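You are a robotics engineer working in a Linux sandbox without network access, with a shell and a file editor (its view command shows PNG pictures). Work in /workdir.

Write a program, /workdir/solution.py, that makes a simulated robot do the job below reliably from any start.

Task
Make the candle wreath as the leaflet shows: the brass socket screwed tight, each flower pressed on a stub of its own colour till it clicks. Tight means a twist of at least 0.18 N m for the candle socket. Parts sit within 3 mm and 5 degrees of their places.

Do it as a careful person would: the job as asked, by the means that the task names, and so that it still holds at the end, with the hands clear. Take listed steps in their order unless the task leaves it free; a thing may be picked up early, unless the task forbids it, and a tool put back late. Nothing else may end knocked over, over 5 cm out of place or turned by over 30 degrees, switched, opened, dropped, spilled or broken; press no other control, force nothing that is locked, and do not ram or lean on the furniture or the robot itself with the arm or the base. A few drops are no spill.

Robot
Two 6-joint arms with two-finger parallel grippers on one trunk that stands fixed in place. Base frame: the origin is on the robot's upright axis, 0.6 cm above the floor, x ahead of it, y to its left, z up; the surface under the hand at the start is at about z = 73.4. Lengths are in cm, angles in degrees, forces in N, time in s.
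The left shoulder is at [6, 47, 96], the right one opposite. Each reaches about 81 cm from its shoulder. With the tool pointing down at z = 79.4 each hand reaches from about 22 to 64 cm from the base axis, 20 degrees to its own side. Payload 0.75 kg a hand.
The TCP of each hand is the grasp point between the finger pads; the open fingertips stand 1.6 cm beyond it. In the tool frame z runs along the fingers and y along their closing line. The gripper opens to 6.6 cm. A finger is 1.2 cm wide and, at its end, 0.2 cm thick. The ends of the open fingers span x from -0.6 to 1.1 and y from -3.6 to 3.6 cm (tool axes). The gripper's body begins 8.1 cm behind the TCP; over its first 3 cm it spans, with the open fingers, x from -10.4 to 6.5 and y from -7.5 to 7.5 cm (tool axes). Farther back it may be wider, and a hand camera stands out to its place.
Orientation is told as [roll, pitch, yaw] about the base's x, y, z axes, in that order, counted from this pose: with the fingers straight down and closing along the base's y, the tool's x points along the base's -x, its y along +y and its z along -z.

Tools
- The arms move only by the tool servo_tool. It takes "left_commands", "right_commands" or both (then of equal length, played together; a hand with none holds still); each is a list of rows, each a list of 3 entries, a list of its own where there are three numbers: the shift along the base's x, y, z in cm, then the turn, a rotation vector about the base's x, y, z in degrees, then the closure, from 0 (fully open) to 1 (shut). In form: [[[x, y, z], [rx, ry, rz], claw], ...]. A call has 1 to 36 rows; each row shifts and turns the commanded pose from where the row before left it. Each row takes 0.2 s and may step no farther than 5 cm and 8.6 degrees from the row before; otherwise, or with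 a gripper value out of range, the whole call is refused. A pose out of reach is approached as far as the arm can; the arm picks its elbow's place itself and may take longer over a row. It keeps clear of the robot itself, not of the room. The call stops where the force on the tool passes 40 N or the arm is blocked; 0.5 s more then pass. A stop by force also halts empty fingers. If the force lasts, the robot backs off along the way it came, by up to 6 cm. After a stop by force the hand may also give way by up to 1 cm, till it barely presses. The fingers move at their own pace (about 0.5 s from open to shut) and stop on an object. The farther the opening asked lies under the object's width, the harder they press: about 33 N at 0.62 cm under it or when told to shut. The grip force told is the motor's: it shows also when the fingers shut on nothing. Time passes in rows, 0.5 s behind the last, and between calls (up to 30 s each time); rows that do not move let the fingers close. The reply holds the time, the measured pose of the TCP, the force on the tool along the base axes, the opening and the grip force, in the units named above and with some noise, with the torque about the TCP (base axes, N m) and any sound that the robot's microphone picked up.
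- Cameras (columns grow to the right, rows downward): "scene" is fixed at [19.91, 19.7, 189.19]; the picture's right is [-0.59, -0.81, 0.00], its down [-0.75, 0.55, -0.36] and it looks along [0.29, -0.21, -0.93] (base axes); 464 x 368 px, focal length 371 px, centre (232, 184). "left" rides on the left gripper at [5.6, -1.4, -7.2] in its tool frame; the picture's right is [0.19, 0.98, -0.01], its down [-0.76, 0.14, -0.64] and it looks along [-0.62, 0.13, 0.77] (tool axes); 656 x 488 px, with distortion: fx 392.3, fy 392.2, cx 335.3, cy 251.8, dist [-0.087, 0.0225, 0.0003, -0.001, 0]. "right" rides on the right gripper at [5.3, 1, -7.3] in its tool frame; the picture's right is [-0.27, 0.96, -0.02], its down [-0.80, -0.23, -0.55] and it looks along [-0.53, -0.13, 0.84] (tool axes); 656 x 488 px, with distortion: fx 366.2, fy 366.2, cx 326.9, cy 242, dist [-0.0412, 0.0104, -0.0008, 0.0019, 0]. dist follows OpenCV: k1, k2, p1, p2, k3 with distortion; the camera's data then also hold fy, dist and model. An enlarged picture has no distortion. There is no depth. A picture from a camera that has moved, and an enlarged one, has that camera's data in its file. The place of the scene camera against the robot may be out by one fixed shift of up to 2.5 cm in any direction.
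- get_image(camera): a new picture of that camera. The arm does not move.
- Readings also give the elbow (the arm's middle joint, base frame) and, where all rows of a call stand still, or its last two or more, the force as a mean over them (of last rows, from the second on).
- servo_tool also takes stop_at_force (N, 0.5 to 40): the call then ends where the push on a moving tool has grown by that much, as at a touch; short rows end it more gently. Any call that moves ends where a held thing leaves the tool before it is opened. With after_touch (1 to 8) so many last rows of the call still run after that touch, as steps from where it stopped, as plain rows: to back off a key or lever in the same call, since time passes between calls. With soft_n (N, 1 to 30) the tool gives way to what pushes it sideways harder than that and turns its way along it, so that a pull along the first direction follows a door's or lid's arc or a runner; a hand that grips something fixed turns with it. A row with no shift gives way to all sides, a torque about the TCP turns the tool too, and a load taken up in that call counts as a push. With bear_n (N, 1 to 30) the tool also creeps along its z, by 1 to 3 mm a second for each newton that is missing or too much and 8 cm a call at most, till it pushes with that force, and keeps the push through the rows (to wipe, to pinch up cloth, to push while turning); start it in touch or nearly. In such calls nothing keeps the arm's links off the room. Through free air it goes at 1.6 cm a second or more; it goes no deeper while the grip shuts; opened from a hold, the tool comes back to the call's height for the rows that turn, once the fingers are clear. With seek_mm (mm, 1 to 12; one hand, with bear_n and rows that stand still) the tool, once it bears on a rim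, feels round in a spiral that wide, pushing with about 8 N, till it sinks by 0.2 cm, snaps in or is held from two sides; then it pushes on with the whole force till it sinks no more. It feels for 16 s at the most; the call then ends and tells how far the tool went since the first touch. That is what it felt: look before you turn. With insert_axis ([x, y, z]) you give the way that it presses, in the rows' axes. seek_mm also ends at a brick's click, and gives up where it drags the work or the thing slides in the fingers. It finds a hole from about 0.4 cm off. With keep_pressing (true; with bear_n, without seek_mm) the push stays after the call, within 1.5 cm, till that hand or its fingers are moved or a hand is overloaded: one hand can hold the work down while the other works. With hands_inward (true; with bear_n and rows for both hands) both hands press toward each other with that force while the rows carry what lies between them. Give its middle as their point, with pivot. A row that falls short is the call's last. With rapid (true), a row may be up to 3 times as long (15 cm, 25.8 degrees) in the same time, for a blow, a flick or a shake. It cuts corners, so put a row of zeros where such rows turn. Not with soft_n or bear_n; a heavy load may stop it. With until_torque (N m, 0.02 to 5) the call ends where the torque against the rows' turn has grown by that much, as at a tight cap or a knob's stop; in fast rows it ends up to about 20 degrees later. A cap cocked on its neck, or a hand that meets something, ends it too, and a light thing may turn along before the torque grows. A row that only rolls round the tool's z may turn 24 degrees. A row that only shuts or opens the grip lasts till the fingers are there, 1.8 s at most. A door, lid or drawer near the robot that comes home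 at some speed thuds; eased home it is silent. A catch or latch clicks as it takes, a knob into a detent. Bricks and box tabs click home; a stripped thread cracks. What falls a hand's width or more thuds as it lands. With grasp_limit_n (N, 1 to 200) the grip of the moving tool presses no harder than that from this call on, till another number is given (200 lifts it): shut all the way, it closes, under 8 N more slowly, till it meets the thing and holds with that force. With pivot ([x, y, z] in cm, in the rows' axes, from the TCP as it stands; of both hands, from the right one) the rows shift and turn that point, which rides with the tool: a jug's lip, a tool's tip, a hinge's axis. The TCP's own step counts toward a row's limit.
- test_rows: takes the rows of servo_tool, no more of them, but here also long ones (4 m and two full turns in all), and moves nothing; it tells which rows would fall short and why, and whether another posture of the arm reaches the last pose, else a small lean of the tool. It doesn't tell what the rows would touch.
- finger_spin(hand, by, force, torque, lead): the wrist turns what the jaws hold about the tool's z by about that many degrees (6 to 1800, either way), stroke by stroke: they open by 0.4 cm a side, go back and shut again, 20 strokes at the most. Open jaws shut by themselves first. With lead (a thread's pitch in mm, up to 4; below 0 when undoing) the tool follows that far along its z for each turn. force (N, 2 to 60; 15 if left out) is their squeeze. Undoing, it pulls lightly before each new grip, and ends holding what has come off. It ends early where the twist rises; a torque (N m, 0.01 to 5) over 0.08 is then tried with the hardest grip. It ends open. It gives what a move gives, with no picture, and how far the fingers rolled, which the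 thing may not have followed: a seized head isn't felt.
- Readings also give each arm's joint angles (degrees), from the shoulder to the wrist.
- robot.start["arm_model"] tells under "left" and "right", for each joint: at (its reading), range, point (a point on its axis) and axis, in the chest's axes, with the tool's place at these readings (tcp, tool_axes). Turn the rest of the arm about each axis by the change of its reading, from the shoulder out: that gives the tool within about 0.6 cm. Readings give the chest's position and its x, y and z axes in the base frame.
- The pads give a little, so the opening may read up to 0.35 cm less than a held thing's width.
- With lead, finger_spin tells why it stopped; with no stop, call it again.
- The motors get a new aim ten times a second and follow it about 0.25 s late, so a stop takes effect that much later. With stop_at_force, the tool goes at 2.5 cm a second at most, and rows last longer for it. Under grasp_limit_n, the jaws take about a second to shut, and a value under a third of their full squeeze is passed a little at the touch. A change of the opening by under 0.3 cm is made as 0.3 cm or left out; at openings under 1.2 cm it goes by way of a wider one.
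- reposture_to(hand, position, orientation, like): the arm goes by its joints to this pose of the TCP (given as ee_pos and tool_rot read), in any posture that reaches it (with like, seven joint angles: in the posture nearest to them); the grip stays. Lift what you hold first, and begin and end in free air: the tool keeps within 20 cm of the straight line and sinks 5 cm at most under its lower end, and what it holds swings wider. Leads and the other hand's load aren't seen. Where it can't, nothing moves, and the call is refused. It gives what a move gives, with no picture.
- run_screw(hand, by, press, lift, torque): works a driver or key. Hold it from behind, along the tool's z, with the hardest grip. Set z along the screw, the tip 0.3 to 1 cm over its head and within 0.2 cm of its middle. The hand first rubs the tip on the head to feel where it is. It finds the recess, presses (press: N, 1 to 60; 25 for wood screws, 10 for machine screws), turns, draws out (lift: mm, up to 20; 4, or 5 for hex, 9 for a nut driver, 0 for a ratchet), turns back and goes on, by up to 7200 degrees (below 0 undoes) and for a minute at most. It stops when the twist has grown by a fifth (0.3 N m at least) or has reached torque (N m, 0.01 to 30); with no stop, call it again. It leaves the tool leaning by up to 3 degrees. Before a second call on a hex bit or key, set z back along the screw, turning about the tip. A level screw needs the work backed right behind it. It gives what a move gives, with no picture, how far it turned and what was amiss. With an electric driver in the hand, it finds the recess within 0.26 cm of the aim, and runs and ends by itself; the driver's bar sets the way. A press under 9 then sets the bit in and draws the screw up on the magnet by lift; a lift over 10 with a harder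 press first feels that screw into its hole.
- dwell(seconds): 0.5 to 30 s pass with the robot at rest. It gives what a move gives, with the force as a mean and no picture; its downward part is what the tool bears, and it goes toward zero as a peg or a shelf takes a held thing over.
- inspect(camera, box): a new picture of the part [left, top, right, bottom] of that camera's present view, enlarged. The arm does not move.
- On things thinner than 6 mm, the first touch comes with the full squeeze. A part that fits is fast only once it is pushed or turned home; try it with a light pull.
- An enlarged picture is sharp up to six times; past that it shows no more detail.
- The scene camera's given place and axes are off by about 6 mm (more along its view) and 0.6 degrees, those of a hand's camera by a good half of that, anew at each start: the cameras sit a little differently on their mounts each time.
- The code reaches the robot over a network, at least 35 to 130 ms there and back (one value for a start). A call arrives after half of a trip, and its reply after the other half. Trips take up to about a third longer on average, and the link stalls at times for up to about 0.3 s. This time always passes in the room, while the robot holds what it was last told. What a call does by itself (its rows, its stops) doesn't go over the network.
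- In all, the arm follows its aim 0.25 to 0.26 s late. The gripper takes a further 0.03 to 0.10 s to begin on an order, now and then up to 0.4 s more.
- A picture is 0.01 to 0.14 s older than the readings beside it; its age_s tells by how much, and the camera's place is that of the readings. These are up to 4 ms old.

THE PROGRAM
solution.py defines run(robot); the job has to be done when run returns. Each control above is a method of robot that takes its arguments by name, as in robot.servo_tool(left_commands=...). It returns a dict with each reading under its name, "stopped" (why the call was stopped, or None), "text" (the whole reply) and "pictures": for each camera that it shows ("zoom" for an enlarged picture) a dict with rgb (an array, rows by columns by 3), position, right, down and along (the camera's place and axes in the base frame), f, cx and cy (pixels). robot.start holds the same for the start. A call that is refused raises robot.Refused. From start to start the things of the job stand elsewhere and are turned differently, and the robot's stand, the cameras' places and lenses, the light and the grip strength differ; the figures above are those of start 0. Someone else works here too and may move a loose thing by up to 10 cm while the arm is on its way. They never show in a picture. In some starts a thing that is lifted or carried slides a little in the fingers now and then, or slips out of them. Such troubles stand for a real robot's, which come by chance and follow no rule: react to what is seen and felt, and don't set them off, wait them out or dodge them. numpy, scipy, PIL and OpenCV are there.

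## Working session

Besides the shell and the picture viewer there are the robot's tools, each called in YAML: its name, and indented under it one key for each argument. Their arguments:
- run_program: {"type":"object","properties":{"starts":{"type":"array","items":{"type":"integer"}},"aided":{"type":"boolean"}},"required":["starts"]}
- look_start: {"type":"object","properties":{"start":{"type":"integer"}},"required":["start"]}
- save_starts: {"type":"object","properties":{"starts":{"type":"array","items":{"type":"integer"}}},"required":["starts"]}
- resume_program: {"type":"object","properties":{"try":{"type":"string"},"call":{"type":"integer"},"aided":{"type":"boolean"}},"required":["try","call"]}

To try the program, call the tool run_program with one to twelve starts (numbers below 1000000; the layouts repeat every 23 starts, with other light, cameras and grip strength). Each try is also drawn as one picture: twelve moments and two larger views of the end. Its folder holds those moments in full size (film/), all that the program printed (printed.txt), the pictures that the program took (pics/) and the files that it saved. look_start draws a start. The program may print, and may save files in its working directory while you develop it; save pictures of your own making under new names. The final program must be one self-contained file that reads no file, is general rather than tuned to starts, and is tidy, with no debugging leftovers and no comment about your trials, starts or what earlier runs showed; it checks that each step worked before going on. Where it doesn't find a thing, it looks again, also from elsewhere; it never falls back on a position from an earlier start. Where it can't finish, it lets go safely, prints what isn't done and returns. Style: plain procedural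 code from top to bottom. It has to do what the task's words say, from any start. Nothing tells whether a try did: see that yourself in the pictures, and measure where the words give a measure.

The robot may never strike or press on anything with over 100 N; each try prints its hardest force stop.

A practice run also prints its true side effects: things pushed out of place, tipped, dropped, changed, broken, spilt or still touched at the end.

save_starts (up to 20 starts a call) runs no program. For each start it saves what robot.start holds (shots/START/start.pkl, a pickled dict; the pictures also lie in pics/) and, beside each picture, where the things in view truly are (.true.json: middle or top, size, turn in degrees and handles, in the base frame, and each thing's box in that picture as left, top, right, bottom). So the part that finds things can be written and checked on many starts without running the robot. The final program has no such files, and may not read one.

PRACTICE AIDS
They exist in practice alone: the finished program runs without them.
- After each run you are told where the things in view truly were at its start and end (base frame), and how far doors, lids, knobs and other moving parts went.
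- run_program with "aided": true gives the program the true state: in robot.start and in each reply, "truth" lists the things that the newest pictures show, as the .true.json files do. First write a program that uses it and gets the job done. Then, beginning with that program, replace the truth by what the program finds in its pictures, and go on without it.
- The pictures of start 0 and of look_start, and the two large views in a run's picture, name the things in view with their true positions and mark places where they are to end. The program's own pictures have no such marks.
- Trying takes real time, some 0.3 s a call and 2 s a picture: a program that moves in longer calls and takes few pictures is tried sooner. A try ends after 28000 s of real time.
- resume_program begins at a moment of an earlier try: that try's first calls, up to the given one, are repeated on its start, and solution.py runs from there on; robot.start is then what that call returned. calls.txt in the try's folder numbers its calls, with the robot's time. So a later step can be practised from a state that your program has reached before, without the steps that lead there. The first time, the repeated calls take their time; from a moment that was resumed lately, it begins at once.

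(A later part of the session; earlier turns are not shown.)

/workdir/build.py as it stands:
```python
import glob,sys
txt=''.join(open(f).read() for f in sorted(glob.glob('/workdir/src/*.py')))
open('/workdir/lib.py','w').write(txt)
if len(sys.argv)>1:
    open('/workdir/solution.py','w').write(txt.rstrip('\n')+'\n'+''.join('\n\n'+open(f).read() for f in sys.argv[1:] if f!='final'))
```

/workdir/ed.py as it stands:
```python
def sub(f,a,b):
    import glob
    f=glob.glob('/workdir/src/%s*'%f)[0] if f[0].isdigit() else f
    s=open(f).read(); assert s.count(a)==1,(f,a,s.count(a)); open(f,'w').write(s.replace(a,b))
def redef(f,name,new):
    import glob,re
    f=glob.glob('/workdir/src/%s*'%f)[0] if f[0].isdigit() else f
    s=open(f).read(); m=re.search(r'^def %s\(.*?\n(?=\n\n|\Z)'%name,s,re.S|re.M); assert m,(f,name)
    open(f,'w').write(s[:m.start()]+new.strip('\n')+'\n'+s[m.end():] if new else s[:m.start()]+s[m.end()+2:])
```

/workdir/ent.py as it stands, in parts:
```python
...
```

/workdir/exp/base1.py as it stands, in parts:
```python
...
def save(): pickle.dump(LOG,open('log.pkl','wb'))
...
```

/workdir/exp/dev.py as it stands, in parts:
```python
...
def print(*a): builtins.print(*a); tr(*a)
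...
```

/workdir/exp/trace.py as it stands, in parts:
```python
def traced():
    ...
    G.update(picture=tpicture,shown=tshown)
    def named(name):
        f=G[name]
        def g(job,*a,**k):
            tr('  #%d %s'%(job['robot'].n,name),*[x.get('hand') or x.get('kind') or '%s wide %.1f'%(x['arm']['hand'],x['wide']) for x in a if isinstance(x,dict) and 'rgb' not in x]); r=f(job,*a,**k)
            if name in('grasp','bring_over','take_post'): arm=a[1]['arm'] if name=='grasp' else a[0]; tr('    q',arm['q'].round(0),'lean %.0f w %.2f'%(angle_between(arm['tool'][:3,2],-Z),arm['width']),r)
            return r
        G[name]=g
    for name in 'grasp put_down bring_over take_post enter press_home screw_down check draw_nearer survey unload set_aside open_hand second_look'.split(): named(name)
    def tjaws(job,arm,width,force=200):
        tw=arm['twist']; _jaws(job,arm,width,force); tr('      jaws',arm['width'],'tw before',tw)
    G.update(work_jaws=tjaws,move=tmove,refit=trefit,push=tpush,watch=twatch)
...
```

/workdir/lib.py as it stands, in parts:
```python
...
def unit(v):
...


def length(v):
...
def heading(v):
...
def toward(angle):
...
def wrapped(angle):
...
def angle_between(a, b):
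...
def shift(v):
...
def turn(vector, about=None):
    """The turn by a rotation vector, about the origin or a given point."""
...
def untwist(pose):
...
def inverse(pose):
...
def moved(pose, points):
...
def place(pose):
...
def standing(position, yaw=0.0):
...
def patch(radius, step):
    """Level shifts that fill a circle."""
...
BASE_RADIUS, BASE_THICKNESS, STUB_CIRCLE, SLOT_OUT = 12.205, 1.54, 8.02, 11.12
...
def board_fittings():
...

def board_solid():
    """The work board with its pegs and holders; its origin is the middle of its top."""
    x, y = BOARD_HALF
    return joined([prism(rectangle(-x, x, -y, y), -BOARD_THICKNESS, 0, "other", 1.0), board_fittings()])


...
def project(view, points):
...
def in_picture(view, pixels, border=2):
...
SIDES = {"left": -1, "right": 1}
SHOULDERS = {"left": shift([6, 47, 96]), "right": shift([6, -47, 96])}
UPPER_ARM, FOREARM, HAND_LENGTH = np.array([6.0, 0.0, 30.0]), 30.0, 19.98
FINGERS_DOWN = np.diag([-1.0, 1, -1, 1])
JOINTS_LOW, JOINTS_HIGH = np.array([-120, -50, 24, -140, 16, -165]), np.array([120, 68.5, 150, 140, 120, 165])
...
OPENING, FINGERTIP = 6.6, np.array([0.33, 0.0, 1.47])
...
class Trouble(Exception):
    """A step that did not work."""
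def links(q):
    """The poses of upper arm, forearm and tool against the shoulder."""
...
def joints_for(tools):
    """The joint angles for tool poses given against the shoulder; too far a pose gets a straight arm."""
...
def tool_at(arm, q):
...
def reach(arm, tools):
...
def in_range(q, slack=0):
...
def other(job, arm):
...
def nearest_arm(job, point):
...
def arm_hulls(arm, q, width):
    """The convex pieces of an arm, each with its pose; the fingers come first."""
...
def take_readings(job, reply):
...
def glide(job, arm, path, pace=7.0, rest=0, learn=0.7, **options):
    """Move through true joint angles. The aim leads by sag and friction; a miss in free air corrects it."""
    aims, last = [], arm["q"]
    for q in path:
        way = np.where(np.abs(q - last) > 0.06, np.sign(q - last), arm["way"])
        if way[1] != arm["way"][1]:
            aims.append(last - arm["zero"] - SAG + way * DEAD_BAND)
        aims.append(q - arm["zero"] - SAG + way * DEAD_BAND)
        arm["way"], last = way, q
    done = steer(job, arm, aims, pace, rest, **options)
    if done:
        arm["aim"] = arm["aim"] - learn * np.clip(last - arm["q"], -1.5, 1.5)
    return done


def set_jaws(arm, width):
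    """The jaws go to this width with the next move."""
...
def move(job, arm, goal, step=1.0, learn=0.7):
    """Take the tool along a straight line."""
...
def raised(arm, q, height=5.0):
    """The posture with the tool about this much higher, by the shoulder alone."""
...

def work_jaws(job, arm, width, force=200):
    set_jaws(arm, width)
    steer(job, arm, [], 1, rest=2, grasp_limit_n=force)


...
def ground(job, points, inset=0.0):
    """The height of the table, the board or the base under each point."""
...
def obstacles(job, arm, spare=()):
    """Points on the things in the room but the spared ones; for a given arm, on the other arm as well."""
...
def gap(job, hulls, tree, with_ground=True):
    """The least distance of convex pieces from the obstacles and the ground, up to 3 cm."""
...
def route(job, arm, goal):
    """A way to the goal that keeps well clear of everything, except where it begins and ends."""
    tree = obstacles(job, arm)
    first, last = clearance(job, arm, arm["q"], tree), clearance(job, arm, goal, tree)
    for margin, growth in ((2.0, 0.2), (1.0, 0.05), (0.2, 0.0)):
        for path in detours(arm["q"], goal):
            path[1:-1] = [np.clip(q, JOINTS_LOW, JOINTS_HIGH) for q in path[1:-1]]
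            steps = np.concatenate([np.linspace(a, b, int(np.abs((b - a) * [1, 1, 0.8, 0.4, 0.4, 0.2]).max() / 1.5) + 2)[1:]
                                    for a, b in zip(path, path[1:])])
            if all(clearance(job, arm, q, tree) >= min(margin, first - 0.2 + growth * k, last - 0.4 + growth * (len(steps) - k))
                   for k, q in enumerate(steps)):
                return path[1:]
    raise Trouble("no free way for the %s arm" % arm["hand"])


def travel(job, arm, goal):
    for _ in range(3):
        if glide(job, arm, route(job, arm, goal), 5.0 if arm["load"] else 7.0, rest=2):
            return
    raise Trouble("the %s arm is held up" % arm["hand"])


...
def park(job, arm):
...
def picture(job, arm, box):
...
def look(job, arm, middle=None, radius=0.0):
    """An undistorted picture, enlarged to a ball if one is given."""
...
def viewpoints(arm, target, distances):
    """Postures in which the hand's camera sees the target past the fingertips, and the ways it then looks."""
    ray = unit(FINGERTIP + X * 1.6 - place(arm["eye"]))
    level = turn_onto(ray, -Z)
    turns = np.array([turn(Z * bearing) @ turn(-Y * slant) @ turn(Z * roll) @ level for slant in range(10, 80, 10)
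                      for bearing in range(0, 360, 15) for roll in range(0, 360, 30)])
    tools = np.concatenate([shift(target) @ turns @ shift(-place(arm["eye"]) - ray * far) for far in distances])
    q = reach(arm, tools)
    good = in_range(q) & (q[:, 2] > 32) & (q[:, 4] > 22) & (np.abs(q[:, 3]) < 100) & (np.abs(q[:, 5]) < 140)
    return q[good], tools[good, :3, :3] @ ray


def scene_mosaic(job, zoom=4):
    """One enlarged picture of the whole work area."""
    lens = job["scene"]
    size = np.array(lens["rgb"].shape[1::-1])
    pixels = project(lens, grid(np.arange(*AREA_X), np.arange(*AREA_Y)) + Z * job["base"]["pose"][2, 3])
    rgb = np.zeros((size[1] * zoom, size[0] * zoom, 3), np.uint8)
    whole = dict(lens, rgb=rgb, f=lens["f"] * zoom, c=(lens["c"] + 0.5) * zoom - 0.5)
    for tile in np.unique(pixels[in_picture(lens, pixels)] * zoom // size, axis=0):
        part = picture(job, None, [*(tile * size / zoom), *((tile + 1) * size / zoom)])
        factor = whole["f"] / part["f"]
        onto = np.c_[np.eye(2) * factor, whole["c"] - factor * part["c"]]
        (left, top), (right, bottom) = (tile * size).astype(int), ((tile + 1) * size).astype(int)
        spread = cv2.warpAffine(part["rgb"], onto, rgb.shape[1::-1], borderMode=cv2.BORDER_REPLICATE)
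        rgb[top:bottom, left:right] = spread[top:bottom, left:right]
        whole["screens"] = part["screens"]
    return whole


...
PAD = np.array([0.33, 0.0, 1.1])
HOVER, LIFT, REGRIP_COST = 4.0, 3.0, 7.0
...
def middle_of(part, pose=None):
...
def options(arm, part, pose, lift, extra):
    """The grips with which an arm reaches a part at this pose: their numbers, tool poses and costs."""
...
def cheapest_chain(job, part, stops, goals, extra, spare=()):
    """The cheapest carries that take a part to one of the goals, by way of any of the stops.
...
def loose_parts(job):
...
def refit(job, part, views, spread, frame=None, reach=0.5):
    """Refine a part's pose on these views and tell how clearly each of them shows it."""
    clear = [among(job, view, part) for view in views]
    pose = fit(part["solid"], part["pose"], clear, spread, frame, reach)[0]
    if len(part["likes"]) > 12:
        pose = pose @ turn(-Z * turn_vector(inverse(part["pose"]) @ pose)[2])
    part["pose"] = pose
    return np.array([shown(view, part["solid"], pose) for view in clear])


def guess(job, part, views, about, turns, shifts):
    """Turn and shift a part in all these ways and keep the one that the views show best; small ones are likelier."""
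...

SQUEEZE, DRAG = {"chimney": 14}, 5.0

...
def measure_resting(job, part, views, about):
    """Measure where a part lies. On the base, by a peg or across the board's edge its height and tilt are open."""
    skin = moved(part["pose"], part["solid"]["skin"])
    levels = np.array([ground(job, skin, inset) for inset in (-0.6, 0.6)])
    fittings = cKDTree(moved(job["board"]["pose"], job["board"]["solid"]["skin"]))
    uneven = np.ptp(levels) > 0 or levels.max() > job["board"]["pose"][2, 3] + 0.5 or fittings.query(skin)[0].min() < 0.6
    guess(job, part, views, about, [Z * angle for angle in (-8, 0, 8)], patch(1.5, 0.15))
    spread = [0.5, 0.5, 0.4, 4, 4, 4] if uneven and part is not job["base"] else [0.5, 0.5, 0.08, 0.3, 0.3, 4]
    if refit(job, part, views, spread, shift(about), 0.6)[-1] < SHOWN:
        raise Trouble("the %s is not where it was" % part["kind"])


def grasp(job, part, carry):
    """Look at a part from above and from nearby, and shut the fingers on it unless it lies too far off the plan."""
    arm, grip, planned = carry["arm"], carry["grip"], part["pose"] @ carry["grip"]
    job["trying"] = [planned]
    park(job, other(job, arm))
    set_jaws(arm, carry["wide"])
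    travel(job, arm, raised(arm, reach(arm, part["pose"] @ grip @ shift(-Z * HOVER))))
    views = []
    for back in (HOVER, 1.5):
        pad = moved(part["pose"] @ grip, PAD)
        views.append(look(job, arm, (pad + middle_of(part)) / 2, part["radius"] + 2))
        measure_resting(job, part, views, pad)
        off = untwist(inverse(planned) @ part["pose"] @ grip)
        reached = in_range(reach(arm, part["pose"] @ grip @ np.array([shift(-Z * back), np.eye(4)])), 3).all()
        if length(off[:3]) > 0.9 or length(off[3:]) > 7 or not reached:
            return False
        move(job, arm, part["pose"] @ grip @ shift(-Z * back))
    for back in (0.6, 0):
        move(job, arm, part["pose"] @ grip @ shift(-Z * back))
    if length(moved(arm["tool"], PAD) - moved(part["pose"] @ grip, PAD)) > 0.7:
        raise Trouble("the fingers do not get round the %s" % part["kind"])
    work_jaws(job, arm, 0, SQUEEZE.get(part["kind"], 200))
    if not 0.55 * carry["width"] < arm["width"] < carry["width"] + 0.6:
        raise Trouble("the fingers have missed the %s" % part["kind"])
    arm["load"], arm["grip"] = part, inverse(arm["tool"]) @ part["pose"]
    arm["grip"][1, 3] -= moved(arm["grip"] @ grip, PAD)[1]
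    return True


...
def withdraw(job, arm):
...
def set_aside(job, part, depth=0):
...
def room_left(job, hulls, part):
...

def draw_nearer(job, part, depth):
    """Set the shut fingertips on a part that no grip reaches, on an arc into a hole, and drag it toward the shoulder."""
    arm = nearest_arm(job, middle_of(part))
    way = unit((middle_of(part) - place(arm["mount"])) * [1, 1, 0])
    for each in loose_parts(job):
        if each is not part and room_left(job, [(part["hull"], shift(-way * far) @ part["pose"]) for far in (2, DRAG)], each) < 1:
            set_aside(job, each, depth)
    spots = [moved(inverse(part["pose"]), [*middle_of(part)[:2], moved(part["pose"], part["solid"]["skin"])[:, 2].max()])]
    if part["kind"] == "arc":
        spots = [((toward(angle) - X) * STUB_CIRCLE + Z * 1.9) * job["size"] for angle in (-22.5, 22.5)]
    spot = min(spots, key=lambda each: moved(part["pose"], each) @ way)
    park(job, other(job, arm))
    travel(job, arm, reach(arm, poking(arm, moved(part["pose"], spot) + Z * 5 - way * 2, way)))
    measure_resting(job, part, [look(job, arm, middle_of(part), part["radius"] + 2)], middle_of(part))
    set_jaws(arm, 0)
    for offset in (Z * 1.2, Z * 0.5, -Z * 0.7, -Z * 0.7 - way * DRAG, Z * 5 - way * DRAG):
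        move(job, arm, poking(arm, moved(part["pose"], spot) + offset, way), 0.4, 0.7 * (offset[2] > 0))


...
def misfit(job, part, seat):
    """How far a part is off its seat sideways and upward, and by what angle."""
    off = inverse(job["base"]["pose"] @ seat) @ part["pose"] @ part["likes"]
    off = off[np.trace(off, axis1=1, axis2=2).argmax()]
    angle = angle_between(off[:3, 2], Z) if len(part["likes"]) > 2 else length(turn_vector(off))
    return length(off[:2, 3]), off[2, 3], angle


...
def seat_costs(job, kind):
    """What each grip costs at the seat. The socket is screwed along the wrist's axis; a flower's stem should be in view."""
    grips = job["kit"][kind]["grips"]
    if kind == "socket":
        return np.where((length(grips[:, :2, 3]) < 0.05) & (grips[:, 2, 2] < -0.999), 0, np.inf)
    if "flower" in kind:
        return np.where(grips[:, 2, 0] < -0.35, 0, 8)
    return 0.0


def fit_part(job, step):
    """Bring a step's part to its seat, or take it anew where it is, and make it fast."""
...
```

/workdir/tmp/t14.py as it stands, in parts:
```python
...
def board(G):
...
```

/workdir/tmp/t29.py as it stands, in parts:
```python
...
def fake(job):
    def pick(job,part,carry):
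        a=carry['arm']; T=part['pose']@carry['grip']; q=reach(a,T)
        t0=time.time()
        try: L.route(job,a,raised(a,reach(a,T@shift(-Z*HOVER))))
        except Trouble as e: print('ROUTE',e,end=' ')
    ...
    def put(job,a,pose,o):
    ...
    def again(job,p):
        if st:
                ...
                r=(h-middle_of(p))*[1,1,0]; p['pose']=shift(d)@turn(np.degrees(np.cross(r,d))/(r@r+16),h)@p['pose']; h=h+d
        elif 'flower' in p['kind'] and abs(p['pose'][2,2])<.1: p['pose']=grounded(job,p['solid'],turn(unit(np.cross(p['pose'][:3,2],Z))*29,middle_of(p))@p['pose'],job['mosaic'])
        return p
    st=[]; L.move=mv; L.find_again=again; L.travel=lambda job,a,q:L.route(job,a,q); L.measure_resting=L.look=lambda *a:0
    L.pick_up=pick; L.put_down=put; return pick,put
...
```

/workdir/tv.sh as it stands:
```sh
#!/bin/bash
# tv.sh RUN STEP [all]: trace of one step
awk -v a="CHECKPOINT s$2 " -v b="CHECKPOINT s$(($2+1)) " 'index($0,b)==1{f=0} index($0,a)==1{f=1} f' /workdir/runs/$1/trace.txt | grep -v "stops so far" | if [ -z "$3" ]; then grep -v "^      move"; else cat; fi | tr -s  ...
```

View /workdir/tmp/a.png

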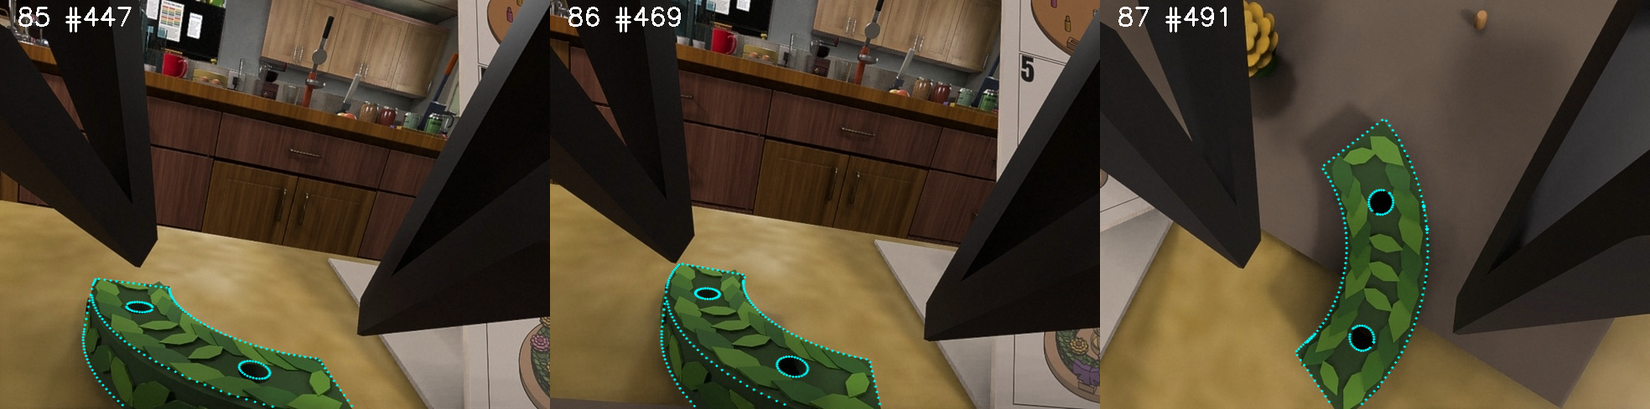

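```bash
cd /workdir && ./tv.sh 027_start29 15 | cut -c1-130 | head -14; K=bow python3 ent.py 027 | cut -c1-330; ./tv.sh 027_start26 14 | grep -A1 -E "bring_over|take_post" | grep " q"; grep -B2 "flower is not where" runs/027*/trace.txt | grep fit | tr -s ' ' | cut -c6-150
```

```text
CHECKPOINT s15 942 t 1347.9
STEP candle
 #942 grasp candle right wide 4.1
 fit[204] candle [.04 .03 .04 .06 -.11 0.] [.8] at [-.48 -46.25 -2.44] tilt .1
 q [-12. 16. 106. 28. 43. -78.] lean 26 w 4.14 False
 #945 grasp candle right wide 4.1
 fit[205] candle [-.02 .01 .02 .07 -.03 0.] [.83] at [-.5 -46.23 -2.41] tilt .2
 q [-13. 18. 104. 29. 47. -87.] lean 25 w 4.14 False
 #947 grasp candle right wide 4.1
 fit[206] candle [-0. -.01 0. .01 -.08 -0.] [.8] at [-.5 -46.25 -2.41] tilt .3
 q [-12. 16. 106. 29. 43. -79.] lean 27 w 4.14 False
 #949 grasp candle right wide 4.1
 fit[207] candle [-.03 -.02 -0. .06 -.03 0.] [.83] at [-.52 -46.26 -2.41] tilt .3
 q [-13. 18. 104. 29. 46. -86.] lean 26 w 4.14 False
ring 11111121
socket 11111111
arc 1212111121111112111311114111111
pink flower 123111211111121112122111111122
yellow flower 1131111111213513121132211121
bow 218!11211
candle 1131112
chimney 3131231
start23 [-10.45 -0.1 1.35]0.9 [-10.75 -0.02 0.67]0.5
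start25 [-10.9 -0.04 0.63]0.6
start26 [-11.02 0.11 1.32]1.0 [-11.07 0.03 1.2 ]1.0 [-10.77 0.19 1.4 ]0.9 [-10.77 0.16 1.4 ]0.9 [-11.05 0.09 1.27]0.9 [-11.06 0.05 1.23]0.4 [-11.04 0.07 1.25]0.3 [-10.8 0.11 1.39]0.3
start26 [-11.06 -0.01 0.74]0.3
start27 [-10.48 0.02 0.67]0.2
start29 [-10.64 -0.04 1.41]0.9 [-10.71 0.06 0.73]0.4
start31 [-11.15 0.02 0.81]0.2
start33 [-10.88 0.06 0.69]1.2
 q [-69. 48. 65. 7. 63. -56.] lean 8 w 5.83 None
 q [69. 55. 57. -58. 59. 96.] lean 52 w 5.83 None
 q [-16. 55. 70. -70. 90. 1.] lean 73 w 6.60 None
 q [75. 63. 49. -47. 101. 127.] lean 57 w 5.83 None
 q [-49. 48. 54. 2. 78. 41.] lean 2 w 1.18 None
 q [85. 38. 72. -49. 77. 28.] lean 48 w 6.60 None
027_start23/trace.txt- fit[113] pink flower [ 0. -0. 0. 0. -0. 0.] [0.] at [ 9.03 -46.18 -1.48] tilt 0.0 w []
027_start23/trace.txt- fit[171] yellow flower [ 0.14 -0.08 0.02 -0.84 -0.09 0. ] [0.] at [ -8.63 -23.83 -2.46] tilt 0.8 w []
027_start25/trace.txt- fit[120] pink flower [ 0. -0. 0. -0. 0. 0.] [0.] at [ 9.83 43.24 -1.51] tilt 0.0 w []
027_start25/trace.txt- fit[170] yellow flower [-0. 0. 0. 0. 0. -0.] [0.] at [ 9.11 23.49 -1.51] tilt 0.0 w []
027_start25/trace.txt- fit[171] yellow flower [-0. 0. 0. 0. 0. -0.] [0.] at [ 9.16 23.52 -1.51] tilt 0.0 w []
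027_start26/trace.txt- fit[109] pink flower [ 0. -0. 0. 0. -0. -0.] [0.] at [27.44 31.48 -2.58] tilt 0.0 w []
027_start26/trace.txt- fit[110] pink flower [ 0. -0. 0. 0. -0. -0.] [0.] at [27.34 31.54 -2.58] tilt 0.0 w []
```

```bash
cd /workdir && python3 show.py 027_start25 120,170,171,172 4 && cp tmp/a.png tmp/b1.png && python3 show.py 027_start26 109,110,111,112 4 && cp tmp/a.png tmp/b2.png && python3 show.py 027_start23 113,114,171,172 4 && python3 -c "
from PIL import Image; import numpy as np
Image.fromarray(np.vstack([np.array(Image.open(f'tmp/{n}.png')) for n in ('b1','b2','a')])).resize((1236,690)).save('tmp/a.png')"
```

```text
(no output)
```

View /workdir/tmp/a.png

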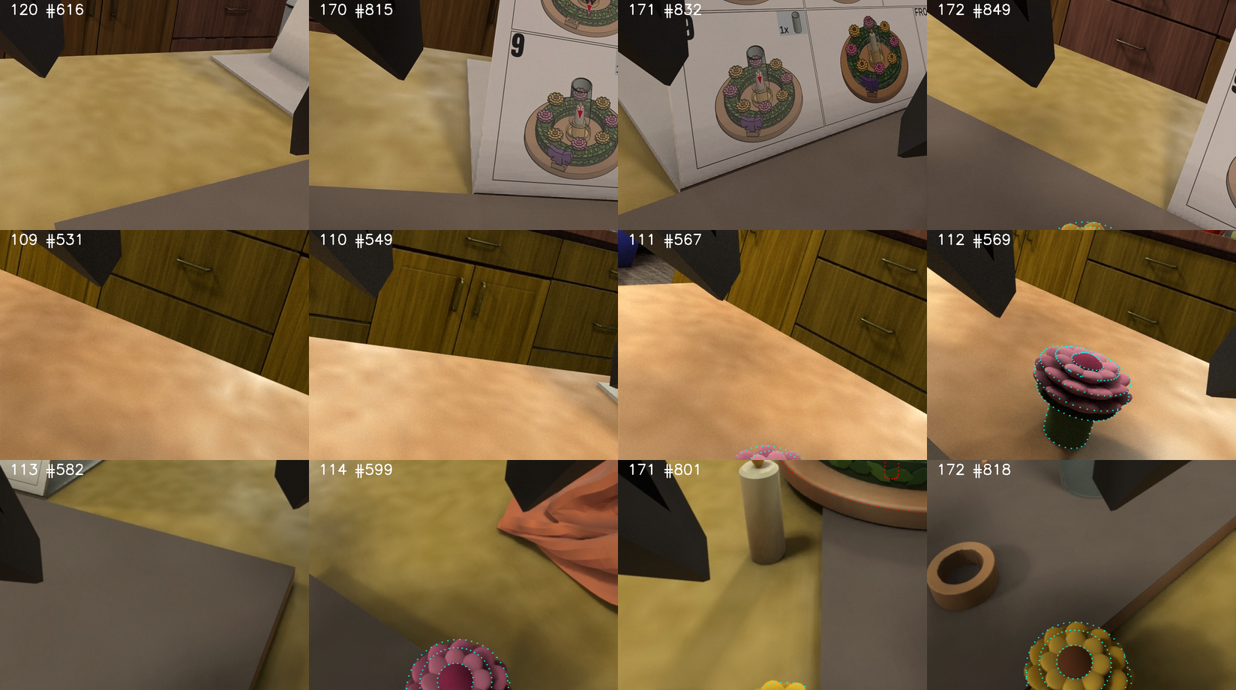

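```bash
cd /workdir && cat > tmp/e3.py <<'E'
import sys; sys.path.insert(0,'/workdir')
from ed import *
sub('40','''        arm["aim"] = arm["aim"] - learn * np.clip(last - arm["q"], -1.5, 1.5)
''','''        miss = untwist(inverse(arm["tool"]) @ tool_at(arm, last))
        arm["aim"] = arm["aim"] - learn * (last - arm["q"]) / max(1, length(miss[:3]) / 1.5, length(miss[3:]) / 2.5)
''')
sub('40','''def work_jaws(''','''def overstretched(job, arm):
    """Whether the elbow or the wrist has come straight or has flipped over."""
    angles = job["reply"][arm["hand"] + "_joint angles"]
    return angles[3] < 16 or angles[5] < 3


def bend(job, arm):
    """Bring an overstretched arm back into its usual posture, a little higher and nearer to the shoulder."""
    hand, tool = arm["hand"], links(raised(arm, arm["read"], 3))[2]
    tool = shift(-2 * unit(moved(tool, -Z * HAND_LENGTH))) @ tool
    orientation = Rotation.from_matrix((tool @ FINGERS_DOWN)[:3, :3]).as_euler("xyz", degrees=True)
    like = np.insert(joints_for(tool) * np.where([1, 0, 0, 1, 0, 1], SIDES[hand], 1), 2, 0)
    take_readings(job, job["robot"].reposture_to(hand=hand, position=place(SHOULDERS[hand] @ tool).tolist(),
                                                 orientation=orientation.tolist(), like=like.tolist()))
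    arm["aim"] = joints_for(tool)


def work_jaws(''')
sub('45','''        if glide(job, arm, route(job, arm, goal), 5.0 if arm["load"] else 7.0, rest=2):
''','''        if overstretched(job, arm):
            bend(job, arm)
        if glide(job, arm, route(job, arm, goal), 5.0 if arm["load"] else 7.0, rest=2) and not overstretched(job, arm):
''')
sub('45','''            path[1:-1] = [np.clip(q, JOINTS_LOW, JOINTS_HIGH) for q in path[1:-1]]''','''            path[1:-1] = [np.clip(q, JOINTS_LOW + 4, JOINTS_HIGH) for q in path[1:-1]]''')
sub('45','(q[:, 2] > 32)','(q[:, 2] > 37)')
sub('45','''def scene_mosaic(''','''def overlook(job, arm, q, point):
    """Go as high over a posture, up to 5 cm, as keeps a point well within the hand's picture."""
    posts = [raised(arm, q, height) for height in range(5, -1, -1)]
    views = [dict(arm["lens"], pose=tool_at(arm, post) @ arm["eye"]) for post in posts]
    travel(job, arm, next((post for post, view in zip(posts, views) if in_picture(view, project(view, point), 60)), q))


def scene_mosaic(''')
sub('70','''    travel(job, arm, raised(arm, reach(arm, part["pose"] @ grip @ shift(-Z * HOVER))))
''','''    overlook(job, arm, reach(arm, planned @ shift(-Z * HOVER)), moved(planned, PAD))
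''')
sub('70','''    guess(job, part, views, about, [Z * angle for angle in (-8, 0, 8)], patch(1.5, 0.15))
''','''    alike_all_round = len(part["likes"]) > 2 and abs(part["pose"][2, 2]) > 0.9
    guess(job, part, views, about, [Z * angle for angle in ((0,) if alike_all_round else (-8, 0, 8))], patch(1.5, 0.15))
''')
sub('65','len(part["likes"]) > 12','len(part["likes"]) > 2')
sub('80','''    return 0.0


def fit_part''','''    return np.where(grips[:, 2, 2] < -0.9, 0, 10 * (kind == "bow"))


def fit_part''')
sub('80','''"""What each grip costs at the seat. The socket is screwed along the wrist's axis; a flower's stem should be in view."""''',
'''"""What each grip costs at the seat.

    The socket is screwed along the wrist's axis, a flower's stem should be in view, and the bow goes in best from above.
    """''')
redef('70','poking','''
def poking(arm, point):
    """The most upright tool pose that sets the fingertips on a point with reach to spare."""
    out = unit((point - place(arm["mount"])) * [1, 1, 0])
    leans = np.array([turn(-Y * lean) for lean in range(20, 57)])
    tools = standing(point, heading(out)) @ leans @ FINGERS_DOWN @ shift(-FINGERTIP - X * 0.4)
    return tools[np.append(in_range(reach(arm, shift(out * 1.5) @ tools))[:-1], True).argmax()]


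def dragged(part, spot, way, fixed):
    """The poses that a part goes through when it is dragged by a spot on it, till it comes near anything fixed."""
    poses, rooms = [part["pose"]], []
    while True:
        rooms.append(min(fixed.query(moved(poses[-1], part["solid"]["skin"][::4]), distance_upper_bound=1)[0].min(), 0.8))
        if len(poses) > DRAG / 0.5 + 1 or rooms[-1] < max(rooms) - 0.1:
            return poses[:-1]
        point = moved(poses[-1], spot)
        lever = (point - middle_of(part, poses[-1])) * [1, 1, 0]
        poses.append(shift(way * 0.5) @ turn(np.degrees(np.cross(lever, way * 0.5)) / (lever @ lever + 16), point) @ poses[-1])


def best_drag(job, arm, part):
    """The spot on a part and the shift of it that bring the part best within reach, and the parts in the way of that."""
    spots = [moved(inverse(part["pose"]), [*middle_of(part)[:2], moved(part["pose"], part["solid"]["skin"])[:, 2].max()])]
    if part["kind"] == "arc":
        spots = [((toward(angle) - X) * STUB_CIRCLE + Z * 1.9) * job["size"] for angle in (-22.5, 22.5)]
    fixed, drags = obstacles(job, None, loose_parts(job)), []
    for spot, bearing in ((spot, bearing) for spot in spots for bearing in range(-80, 81, 20)):
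        start = moved(part["pose"], spot)
        poses = dragged(part, spot, toward(heading(place(arm["mount"]) - start) + bearing), fixed)
        end = moved(poses[-1], spot)
        postures = reach(arm, np.array([poking(arm, start), poking(arm, end)]))
        hands = [each for q in postures for each in arm_hulls(arm, q, 0)]
        if length(end - start) > 1.2 and in_range(postures).all() and gap(job, hands, fixed) > 0.3:
            hulls = hands + [(part["hull"], pose) for pose in poses[::-3][:-1]]
            in_the_way = [each for each in loose_parts(job) if each is not part and room_left(job, hulls, each) < 0.8]
            grip = options(arm, part, poses[-1], LIFT, part["poor"])[2].min(initial=20)
            far = length(middle_of(part, poses[-1]) - place(arm["mount"])) + length(start - place(arm["mount"])) / 2
            drags.append((grip + far + 3 * len(in_the_way), spot, end - start, in_the_way))
    if not drags:
        raise Trouble("no hand gets at the %s" % part["kind"])
    return min(drags, key=lambda drag: drag[0])[1:]
''')
redef('70','draw_nearer','''
def draw_nearer(job, part, depth):
    """Set the shut fingertips on a part that no grip reaches, on an arc into a hole, and drag it."""
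    arm = nearest_arm(job, middle_of(part))
    spot, way, in_the_way = best_drag(job, arm, part)
    for each in in_the_way:
        set_aside(job, each, depth)
    park(job, other(job, arm))
    overlook(job, arm, reach(arm, poking(arm, moved(part["pose"], spot)) @ shift(-Z * HOVER)), middle_of(part))
    measure_resting(job, part, [look(job, arm, middle_of(part), part["radius"] + 2)], middle_of(part))
    set_jaws(arm, 0)
    start = moved(part["pose"], spot)
    for height in (1.2, 0.5):
        move(job, arm, poking(arm, start + Z * height), 0.4)
    tools = np.array([poking(arm, start - Z * 0.7 + way * share) for share in np.linspace(0, 1, 12)])
    glide(job, arm, reach(arm, tools), learn=0, stop_at_force=30)
    withdraw(job, arm)
''')
sub('70','SQUEEZE, DRAG = {"chimney": 14}, 5.0','SQUEEZE, DRAG = {"chimney": 14}, 6.0')
E
python3 tmp/e3.py; python3 build.py; python3 lint.py
python3 - <<'E'
import re
s=open('/workdir/tmp/t29.py').read()
a=s.index("        if st:\n"); b=s.index("        elif 'flower'")
s=s[:a]+"""        if st:
            spot,way=st.pop(); h=moved(p['pose'],spot); a=nearest_arm(job,h); print('DRAG[l%.0f b%.0f %.1f]'%(angle_between(poking(a,h)[:3,2],-Z),wrapped(heading(way)-heading(place(a['mount'])-h)),length(way)),end=' '); d=way/10
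            for i in range(9):
                r=(h-middle_of(p))*[1,1,0]; p['pose']=shift(d)@turn(np.degrees(np.cross(r,d))/(r@r+16),h)@p['pose']; h=h+d
"""+s[b:]
s=s.replace("st=[]; L.move=mv;","st=[]; L.move=L.glide=L.withdraw=lambda *a,**k:0; L.best_drag=lambda *a:(lambda r:(st.append(r[:2]),r)[1])(best_drag(*a));")
open('/workdir/tmp/t29.py','w').write(s)
E
export OMP_NUM_THREADS=1 OPENBLAS_NUM_THREADS=1; (timeout 560 python3 tmp/t29.py 0 1 2 3 4 5 > tmp/o1.txt 2>&1 &  timeout 560 python3 tmp/t29.py 10 11 6 7 8 9 > tmp/o2.txt 2>&1; wait); cat tmp/o1.txt tmp/o2.txt | grep -E "layout|DRAG|TROUBLE|ROUTE|Error|bow" | sed 's/ o[0-9.]*//g; s/== layout \([0-9]*\).*/== \1/' | tr -s ' '
```

```text
unused ['run']
long [] lines 2052
== 0
 arc DRAG[l32 b-0 6.0] R[ 71 -42][e43 l30]>ar[e57 l30] 1s
 bow L[48 31][e102 l8]>bo[e50 l8] 0s
== 1
 arc DRAG[l36 b0 6.0] L[72 42][e42 l30]>ar[e56 l30] 1s
 arc DRAG[l42 b40 6.0] R[ 67 -15][e40 l30]>ar[e59 l30] L[28 5][e87 l0]>ar[e48 l0] 1s
 bow L[59 52][e71 l0]>bo[e77 l0] L[26 0][e73 l45]>bo[e84 l45] L[30 20][e117 l0]>bo[e52 l0] 5s
== 2
 arc L[64 23][e47 l15]>pi[e125 l15] DRAG[l45 b-20 6.0] DRAG[l26 b-0 6.0] DRAG[l20 b-0 4.0] L[62 25][e34 l11]>ar[e65 l0] R[26 -5][e83 l8]>ar[e88 l8] 5s
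 bow L[53 31][e51 l30]>bo[e70 l60] R[26 0][e76 l0]>bo[e80 l0] 1s
== 3
 arc DRAG[l29 b-0 6.0] R[ 64 -19][e60 l37]>ar[e39 l37] 1s
 bow L[61 26][e48 l7]>bo[e73 l8] R[31 0][e60 l45]>bo[e58 l45] L[26 0][e75 l0]>bo[e51 l0] 3s
== 4
 arc DRAG[l30 b0 6.0] L[59 11][e47 l23]>ar[e88 l22] R[26 2][e67 l0]>ar[e87 l0] 1s
 bow L[61 35][e54 l0]>bo[e75 l0] R[26 0][e84 l8]>bo[e89 l8] 1s
== 5
 bow L[74 38][e46 l38]>bo[e82 l38] L[29 19][e117 l0]>bo[e64 l0] 1s
== 10
 arc DRAG[l38 b0 6.0] R[ 62 -11][e40 l38]>ar[e81 l38] L[29 -1][e66 l0]>ar[e60 l0] 1s
 bow L[38 33][e120 l0]>bo[e70 l0] 0s
== 11
 arc DRAG[l43 b-0 6.0] DRAG[l23 b0 6.0] DRAG[l20 b40 6.0] DRAG[l20 b0 3.5] L[59 46][e63 l8]>bo[e116 l7] DRAG[l20 b-40 5.0] DRAG[l20 b-0 1.5] TROUBLE no hand gets at the arc 13s
 arc TROUBLE no hand gets at the arc 6s
 bow L[33 28][e89 l37]>bo[e55 l52] L[26 0][e84 l8]>bo[e52 l8] 1s
== 6
 arc DRAG[l20 b0 6.0] L[65 43][e43 l29]>ar[e69 l22] 1s
 bow L[57 40][e82 l38]>bo[e60 l53] L[26 -4][e72 l8]>bo[e50 l8] 2s
== 7
 bow L[67 32][e47 l15]>bo[e86 l15] R[31 0][e67 l0]>bo[e80 l0] 1s
== 8
 bow L[75 37][e37 l30]>bo[e78 l30] L[33 -4][e45 l0]>bo[e60 l0] 1s
== 9
 bow L[57 38][e71 l0]>bo[e75 l0] R[26 0][e75 l0]>bo[e78 l0] 1s
```

```bash
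cd /workdir && for r in 027_start34 026_start11; do grep -A8 "draw_nearer" runs/$r/trace.txt | grep -E "draw_n|fit|move\*|grasp" | tr -s ' ' | cut -c1-130; ./tv.sh $r 5 | grep -A4 "grasp arc" | grep -E "fit| q" | head -3; done; python3 show.py 027_start34 $(grep -A1 draw_nearer runs/027_start34/trace.txt | grep -o "fit\[[0-9]*" | cut -c5- | paste -sd,) 3
```

```text
 #347 draw_nearer arc
 fit[62] arc [-0.06 -0.04 -0.03 -0.04 0.1 -0.01] [0.89] at [25.06 24.54 -2.43] tilt 0.1 w []
 move* z77.37 [ 0.4 -0.02 0.74] [-0.1 -0.8 0. ] [2.4 0.8 8. ]
 move* z77.36 [ 0.6 -0.11 0.82] [-0.2 -1.4 -0.1] [12. -1.3 -0.3]
 #371 grasp arc left wide 5.4
 #410 draw_nearer arc
 #410 grasp pink flower right wide 5.6
 fit[76] pink flower [-0.06 0.03 0.04 0.07 0. 0. ] [0.52] at [ 8.98 -23.58 -1.39] tilt 0.1 w []
 fit[77] pink flower [-0.04 -0.04 0.1 0.08 -0.01 -0. ] [0.53 0.54] at [ 8.93 -23.61 -1.29] tilt 0.1 w []
 #454 draw_nearer arc
 fit[81] arc [0. 0.11 0.02 0.02 0.17 0.44] [0.79] at [ 12.58 -25.73 -1.41] tilt 0.2 w []
 move* z78.38 [0.47 0.46 0.96] [ 0.7 -1.5 0. ] [8.3 4.9 7.8]
 move* z78.38 [0.46 0.23 0.84] [ 0.5 -1.1 0.3] [11.9 5.9 -1.7]
 #477 grasp arc right wide 5.4
 fit[82] arc [-.1 .03 .08 -.76 .21 -.15] [.84] at [10.75 -27.88 -1.35] tilt .8
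 fit[83] arc [.03 .04 -.04 .75 .46 .15] [.83 .8] at [10.78 -27.83 -1.39] tilt .7
 q [24. 62. 44. 15. 56. -40.] lean 22 w 3.30 True
 #405 draw_nearer arc
 fit[75] arc [ 0. -0.01 -0.03 -0.04 0.06 -0.11] [0.86] at [24.41 23.77 -2.43] tilt 0.1 w []
 move* z77.41 [ 0.21 -0.12 0.7 ] [ 0.3 -0.7 -0.2] [-10.4 0.4 5.6]
 move* z77.41 [0.53 0.1 0.96] [ 0. -1.4 0.2] [12.3 0.2 -0.6]
 #429 grasp arc left wide 5.4
 #465 draw_nearer arc
 #465 grasp pink flower right wide 5.6
 fit[87] pink flower [-0.05 0.02 0.11 0.04 -0.05 0. ] [0.52] at [ 7.88 -24.16 -1.32] tilt 0.1 w []
 fit[88] pink flower [-0.04 -0. 0.06 -0.07 -0.08 -0. ] [0.53 0.56] at [ 7.85 -24.16 -1.26] tilt 0.1 w []
 #512 draw_nearer arc
 fit[92] arc [0. 0.03 0.03 0. 0.13 0.19] [0.84] at [ 11.1 -26.31 -1.4 ] tilt 0.1 w []
 move* z78.44 [0.07 0.28 0.74] [ 0.1 -0.5 0.1] [-10.2 -4.8 8.8]
 move* z78.44 [ 0.66 -0.2 0.77] [ 0.6 -1. -0.4] [10.2 5.2 0.2]
 #535 grasp arc right wide 5.4
 fit[93] arc [-.07 -.03 .11 -.22 .93 -.17] [.83] at [9.36 -28.8 -1.32] tilt 1.0
 fit[94] arc [.11 .07 -.12 .14 -.76 .21] [.81 .84] at [9.49 -28.73 -1.44] tilt .2
 q [24. 62. 45. 17. 56. -45.] lean 23 w 3.30 True
```

View /workdir/tmp/a.png

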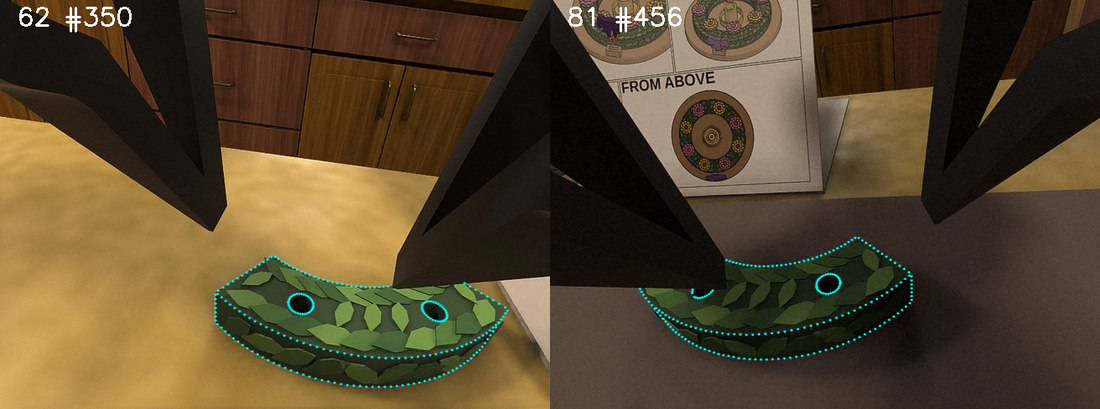

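```bash
cd /workdir && cat > tmp/e4.py <<'E'
import sys; sys.path.insert(0,'/workdir')
from ed import *
sub('70','''    fixed, drags = obstacles(job, None, loose_parts(job)), []
''','''    fixed, board, drags = obstacles(job, None, loose_parts(job)), job["board"]["pose"], []
    if ground(job, moved(part["pose"], part["solid"]["skin"]), 0.5).max() < board[2, 3] - 0.5:
        fixed = cKDTree(np.r_[fixed.data, moved(board, board_solid()["edge"] * job["size"])])
''')
sub('80','np.where(grips[:, 2, 2] < -0.9, 0, 10 * (kind == "bow"))','np.where(grips[:, 2, 2] < -0.75, 0, 8 * (kind == "bow"))')
E
python3 tmp/e4.py; python3 build.py; python3 lint.py
export OMP_NUM_THREADS=1 OPENBLAS_NUM_THREADS=1; (timeout 560 python3 tmp/t29.py 0 1 2 > tmp/o1.txt 2>&1 &  timeout 560 python3 tmp/t29.py 11 6 3 > tmp/o2.txt 2>&1; wait); cat tmp/o1.txt tmp/o2.txt | grep -E "layout|DRAG|TROUBLE|ROUTE|Error|bow" | sed 's/ o[0-9.]*//g; s/== layout \([0-9]*\).*/== \1/' | tr -s ' '
```

```text
unused ['run']
long [] lines 2054
== 0
 arc DRAG[l32 b80 6.0] DRAG[l30 b0 6.0] R[ 70 -47][e38 l22]>ar[e43 l22] 1s
 bow L[48 31][e102 l8]>bo[e50 l8] 0s
== 1
 arc DRAG[l36 b0 6.0] L[72 42][e42 l30]>ar[e56 l30] 1s
 arc DRAG[l42 b40 6.0] R[ 67 -15][e40 l30]>ar[e59 l30] L[28 5][e87 l0]>ar[e48 l0] 1s
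 bow L[59 52][e71 l0]>bo[e77 l0] L[26 0][e73 l45]>bo[e84 l45] L[30 20][e117 l0]>bo[e52 l0] 8s
== 2
 arc L[64 23][e47 l15]>pi[e125 l15] DRAG[l45 b-20 6.0] DRAG[l26 b-0 6.0] DRAG[l20 b-0 4.0] L[62 25][e34 l11]>ar[e65 l0] R[26 -5][e83 l8]>ar[e88 l8] 5s
 bow L[53 31][e51 l30]>bo[e70 l60] R[26 0][e76 l0]>bo[e80 l0] 1s
== 11
 arc DRAG[l43 b-40 5.0] DRAG[l30 b-80 5.5] TROUBLE no hand gets at the arc 2s
 arc TROUBLE no hand gets at the arc 0s
 bow L[59 46][e44 l30]>bo[e55 l60] L[31 0][e77 l8]>bo[e52 l8] 1s
== 6
 arc DRAG[l20 b0 6.0] L[65 43][e43 l29]>ar[e69 l22] 1s
 bow L[57 40][e82 l38]>bo[e60 l53] L[26 -4][e72 l8]>bo[e50 l8] 2s
== 3
 arc DRAG[l29 b-0 6.0] R[ 64 -19][e60 l37]>ar[e39 l37] 1s
 bow L[61 26][e48 l7]>bo[e52 l8] R[31 -5][e63 l38]>bo[e51 l52] 7s
```

```bash
cd /workdir && cat > tmp/e5.py <<'E'
import sys; sys.path.insert(0,'/workdir')
from ed import *
redef('70','dragged','''
def dragged(part, spot, way, fixed):
    """The poses that a part goes through when it is dragged by a spot on it and swings round fixed things, till it jams."""
    def room(pose):
        return fixed.query(moved(pose, part["solid"]["skin"][::3]), distance_upper_bound=1)[0].min()

    poses, least = [part["pose"]], min(0.5, room(part["pose"]) - 0.05)
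    for _ in range(int(DRAG / 0.4)):
        point = moved(poses[-1], spot)
        lever = (point - middle_of(part, poses[-1])) * [1, 1, 0]
        free = np.degrees(np.cross(lever, way * 0.4)) / (lever @ lever + 16)
        swung = (shift(way * 0.4) @ turn(free + Z * swing, point) @ poses[-1] for swing in sorted(range(-5, 6), key=abs))
        poses += [pose for pose in swung if room(pose) > least][:1]
    return poses
''')
redef('70','best_drag','''
def best_drag(job, arm, part):
    """The spot on a part and the shift of it that bring the part best within reach, and the parts in the way of that."""
    skin, board = moved(part["pose"], part["solid"]["skin"]), job["board"]["pose"]
    spots = [moved(inverse(part["pose"]), [*middle_of(part)[:2], skin[:, 2].max()])]
    if part["kind"] == "arc":
        spots = [((toward(angle) - X) * STUB_CIRCLE + Z * 1.9) * job["size"] for angle in (-22.5, 22.5)]
    spots.sort(key=lambda spot: length(moved(part["pose"], spot) - place(arm["mount"])))
    fixed = obstacles(job, None, loose_parts(job))
    if ground(job, skin, 0.5).max() < board[2, 3] - 0.5:
        fixed = cKDTree(np.r_[fixed.data, moved(board, board_solid(0.3)["edge"] * job["size"])])
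    homeward = heading(place(arm["mount"]) - middle_of(part))
    drags = [(np.inf, spots[0], toward(homeward) * DRAG / 2, [])]
    for spot, bearing in ((spot, bearing) for spot in spots for bearing in range(-80, 81, 20)):
        poses = dragged(part, spot, toward(homeward + bearing), fixed)
        start, end = moved(poses[0], spot), moved(poses[-1], spot)
        postures = reach(arm, np.array([poking(arm, start), poking(arm, end)]))
        hands = [each for q in postures for each in arm_hulls(arm, q, 0)]
        if len(poses) > 3 and in_range(postures).all() and gap(job, hands, fixed) > 0.3:
            hulls = hands + [(part["hull"], pose) for pose in poses[:2:-3]]
            in_the_way = [each for each in loose_parts(job) if each is not part and room_left(job, hulls, each) < 0.8]
            grip = cheapest_chain(job, dict(part, pose=poses[-1]), [], [(poses[-1], LIFT, 0)], 0.0, loose_parts(job))[0]
            far = length(middle_of(part, poses[-1]) - place(arm["mount"])) + length(start - place(arm["mount"])) / 2
            drags.append((min(grip / 3, 20) + far + 2 * len(in_the_way), spot, end - start, in_the_way))
    return min(drags, key=lambda drag: drag[0])[1:]
''')
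sub('25','def board_solid():','def board_solid(step=1.0):')
sub('25','0, "other", 1.0), board_fittings()','0, "other", step), board_fittings()')
E
python3 tmp/e5.py; python3 build.py; python3 lint.py
python3 - <<'E'
s=open('/workdir/tmp/t29.py').read()
a=s.index("            for i in range(9):"); b=s.index("        elif 'flower'")
s=s[:a]+"""            p['pose']=min(SIM,key=lambda P:length(moved(P[-1],spot)-h-way))[-2]; SIM.clear()
"""+s[b:]
s=s.replace("st=[];","st=[]; SIM=[]; L.dragged=lambda *a:(lambda r:(len(r)>1 and SIM.append(r),r)[1])(dragged(*a));")
open('/workdir/tmp/t29.py','w').write(s)
E
export OMP_NUM_THREADS=1 OPENBLAS_NUM_THREADS=1; (timeout 560 python3 tmp/t29.py 0 1 2 4 > tmp/o1.txt 2>&1 &  timeout 560 python3 tmp/t29.py 11 6 3 10 > tmp/o2.txt 2>&1; wait); cat tmp/o1.txt tmp/o2.txt | grep -E "layout|DRAG|TROUBLE|ROUTE|Error" | sed 's/ o[0-9.]*//g; s/== layout \([0-9]*\).*/== \1/' | tr -s ' '
```

```text
unused ['run']
long [] lines 2058
== 0
 arc DRAG[l32 b22 6.0] R[ 72 -45][e47 l30]>ar[e46 l30] 1s
== 1
 arc DRAG[l36 b-2 6.0] L[72 42][e43 l30]>ar[e56 l30] 1s
 arc DRAG[l42 b38 6.0] R[ 67 -15][e43 l30]>ar[e59 l30] L[28 5][e87 l0]>ar[e48 l0] 2s
== 2
 arc L[64 23][e47 l15]>pi[e125 l15] DRAG[l45 b-18 6.0] L[64 31][e46 l7]>pi[e121 l8] DRAG[l25 b-79 6.0] L[71 26][e41 l38]>ar[e70 l45] R[26 0][e67 l8]>ar[e88 l8] 9s
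== 4
 arc DRAG[l30 b-2 6.0] L[59 11][e49 l23]>ar[e88 l22] R[26 2][e67 l0]>ar[e87 l0] 2s
== 11
 arc DRAG[l43 b-42 5.6] DRAG[l28 b-82 6.0] DRAG[l26 b-82 6.0] DRAG[l25 b-2 6.0] L[61 54][e59 l0]>pi[e125 l0] DRAG[l20 b-2 6.0] DRAG[l20 b-21 6.0] DRAG[l20 b-41 6.0] DRAG[l20 b-62 6.0] DRAG[l20 b-57 6.0] TROUBLE the arc cannot be brought into a fit grip 17s
== 6
 arc DRAG[l20 b-3 6.0] L[64 43][e45 l29]>ar[e69 l22] 1s
== 3
 arc DRAG[l29 b2 6.0] R[ 64 -20][e61 l37]>ar[e39 l37] 1s
== 10
 arc DRAG[l38 b2 6.0] R[ 62 -12][e42 l38]>ar[e81 l38] L[29 -1][e66 l0]>ar[e60 l0] 2s
```

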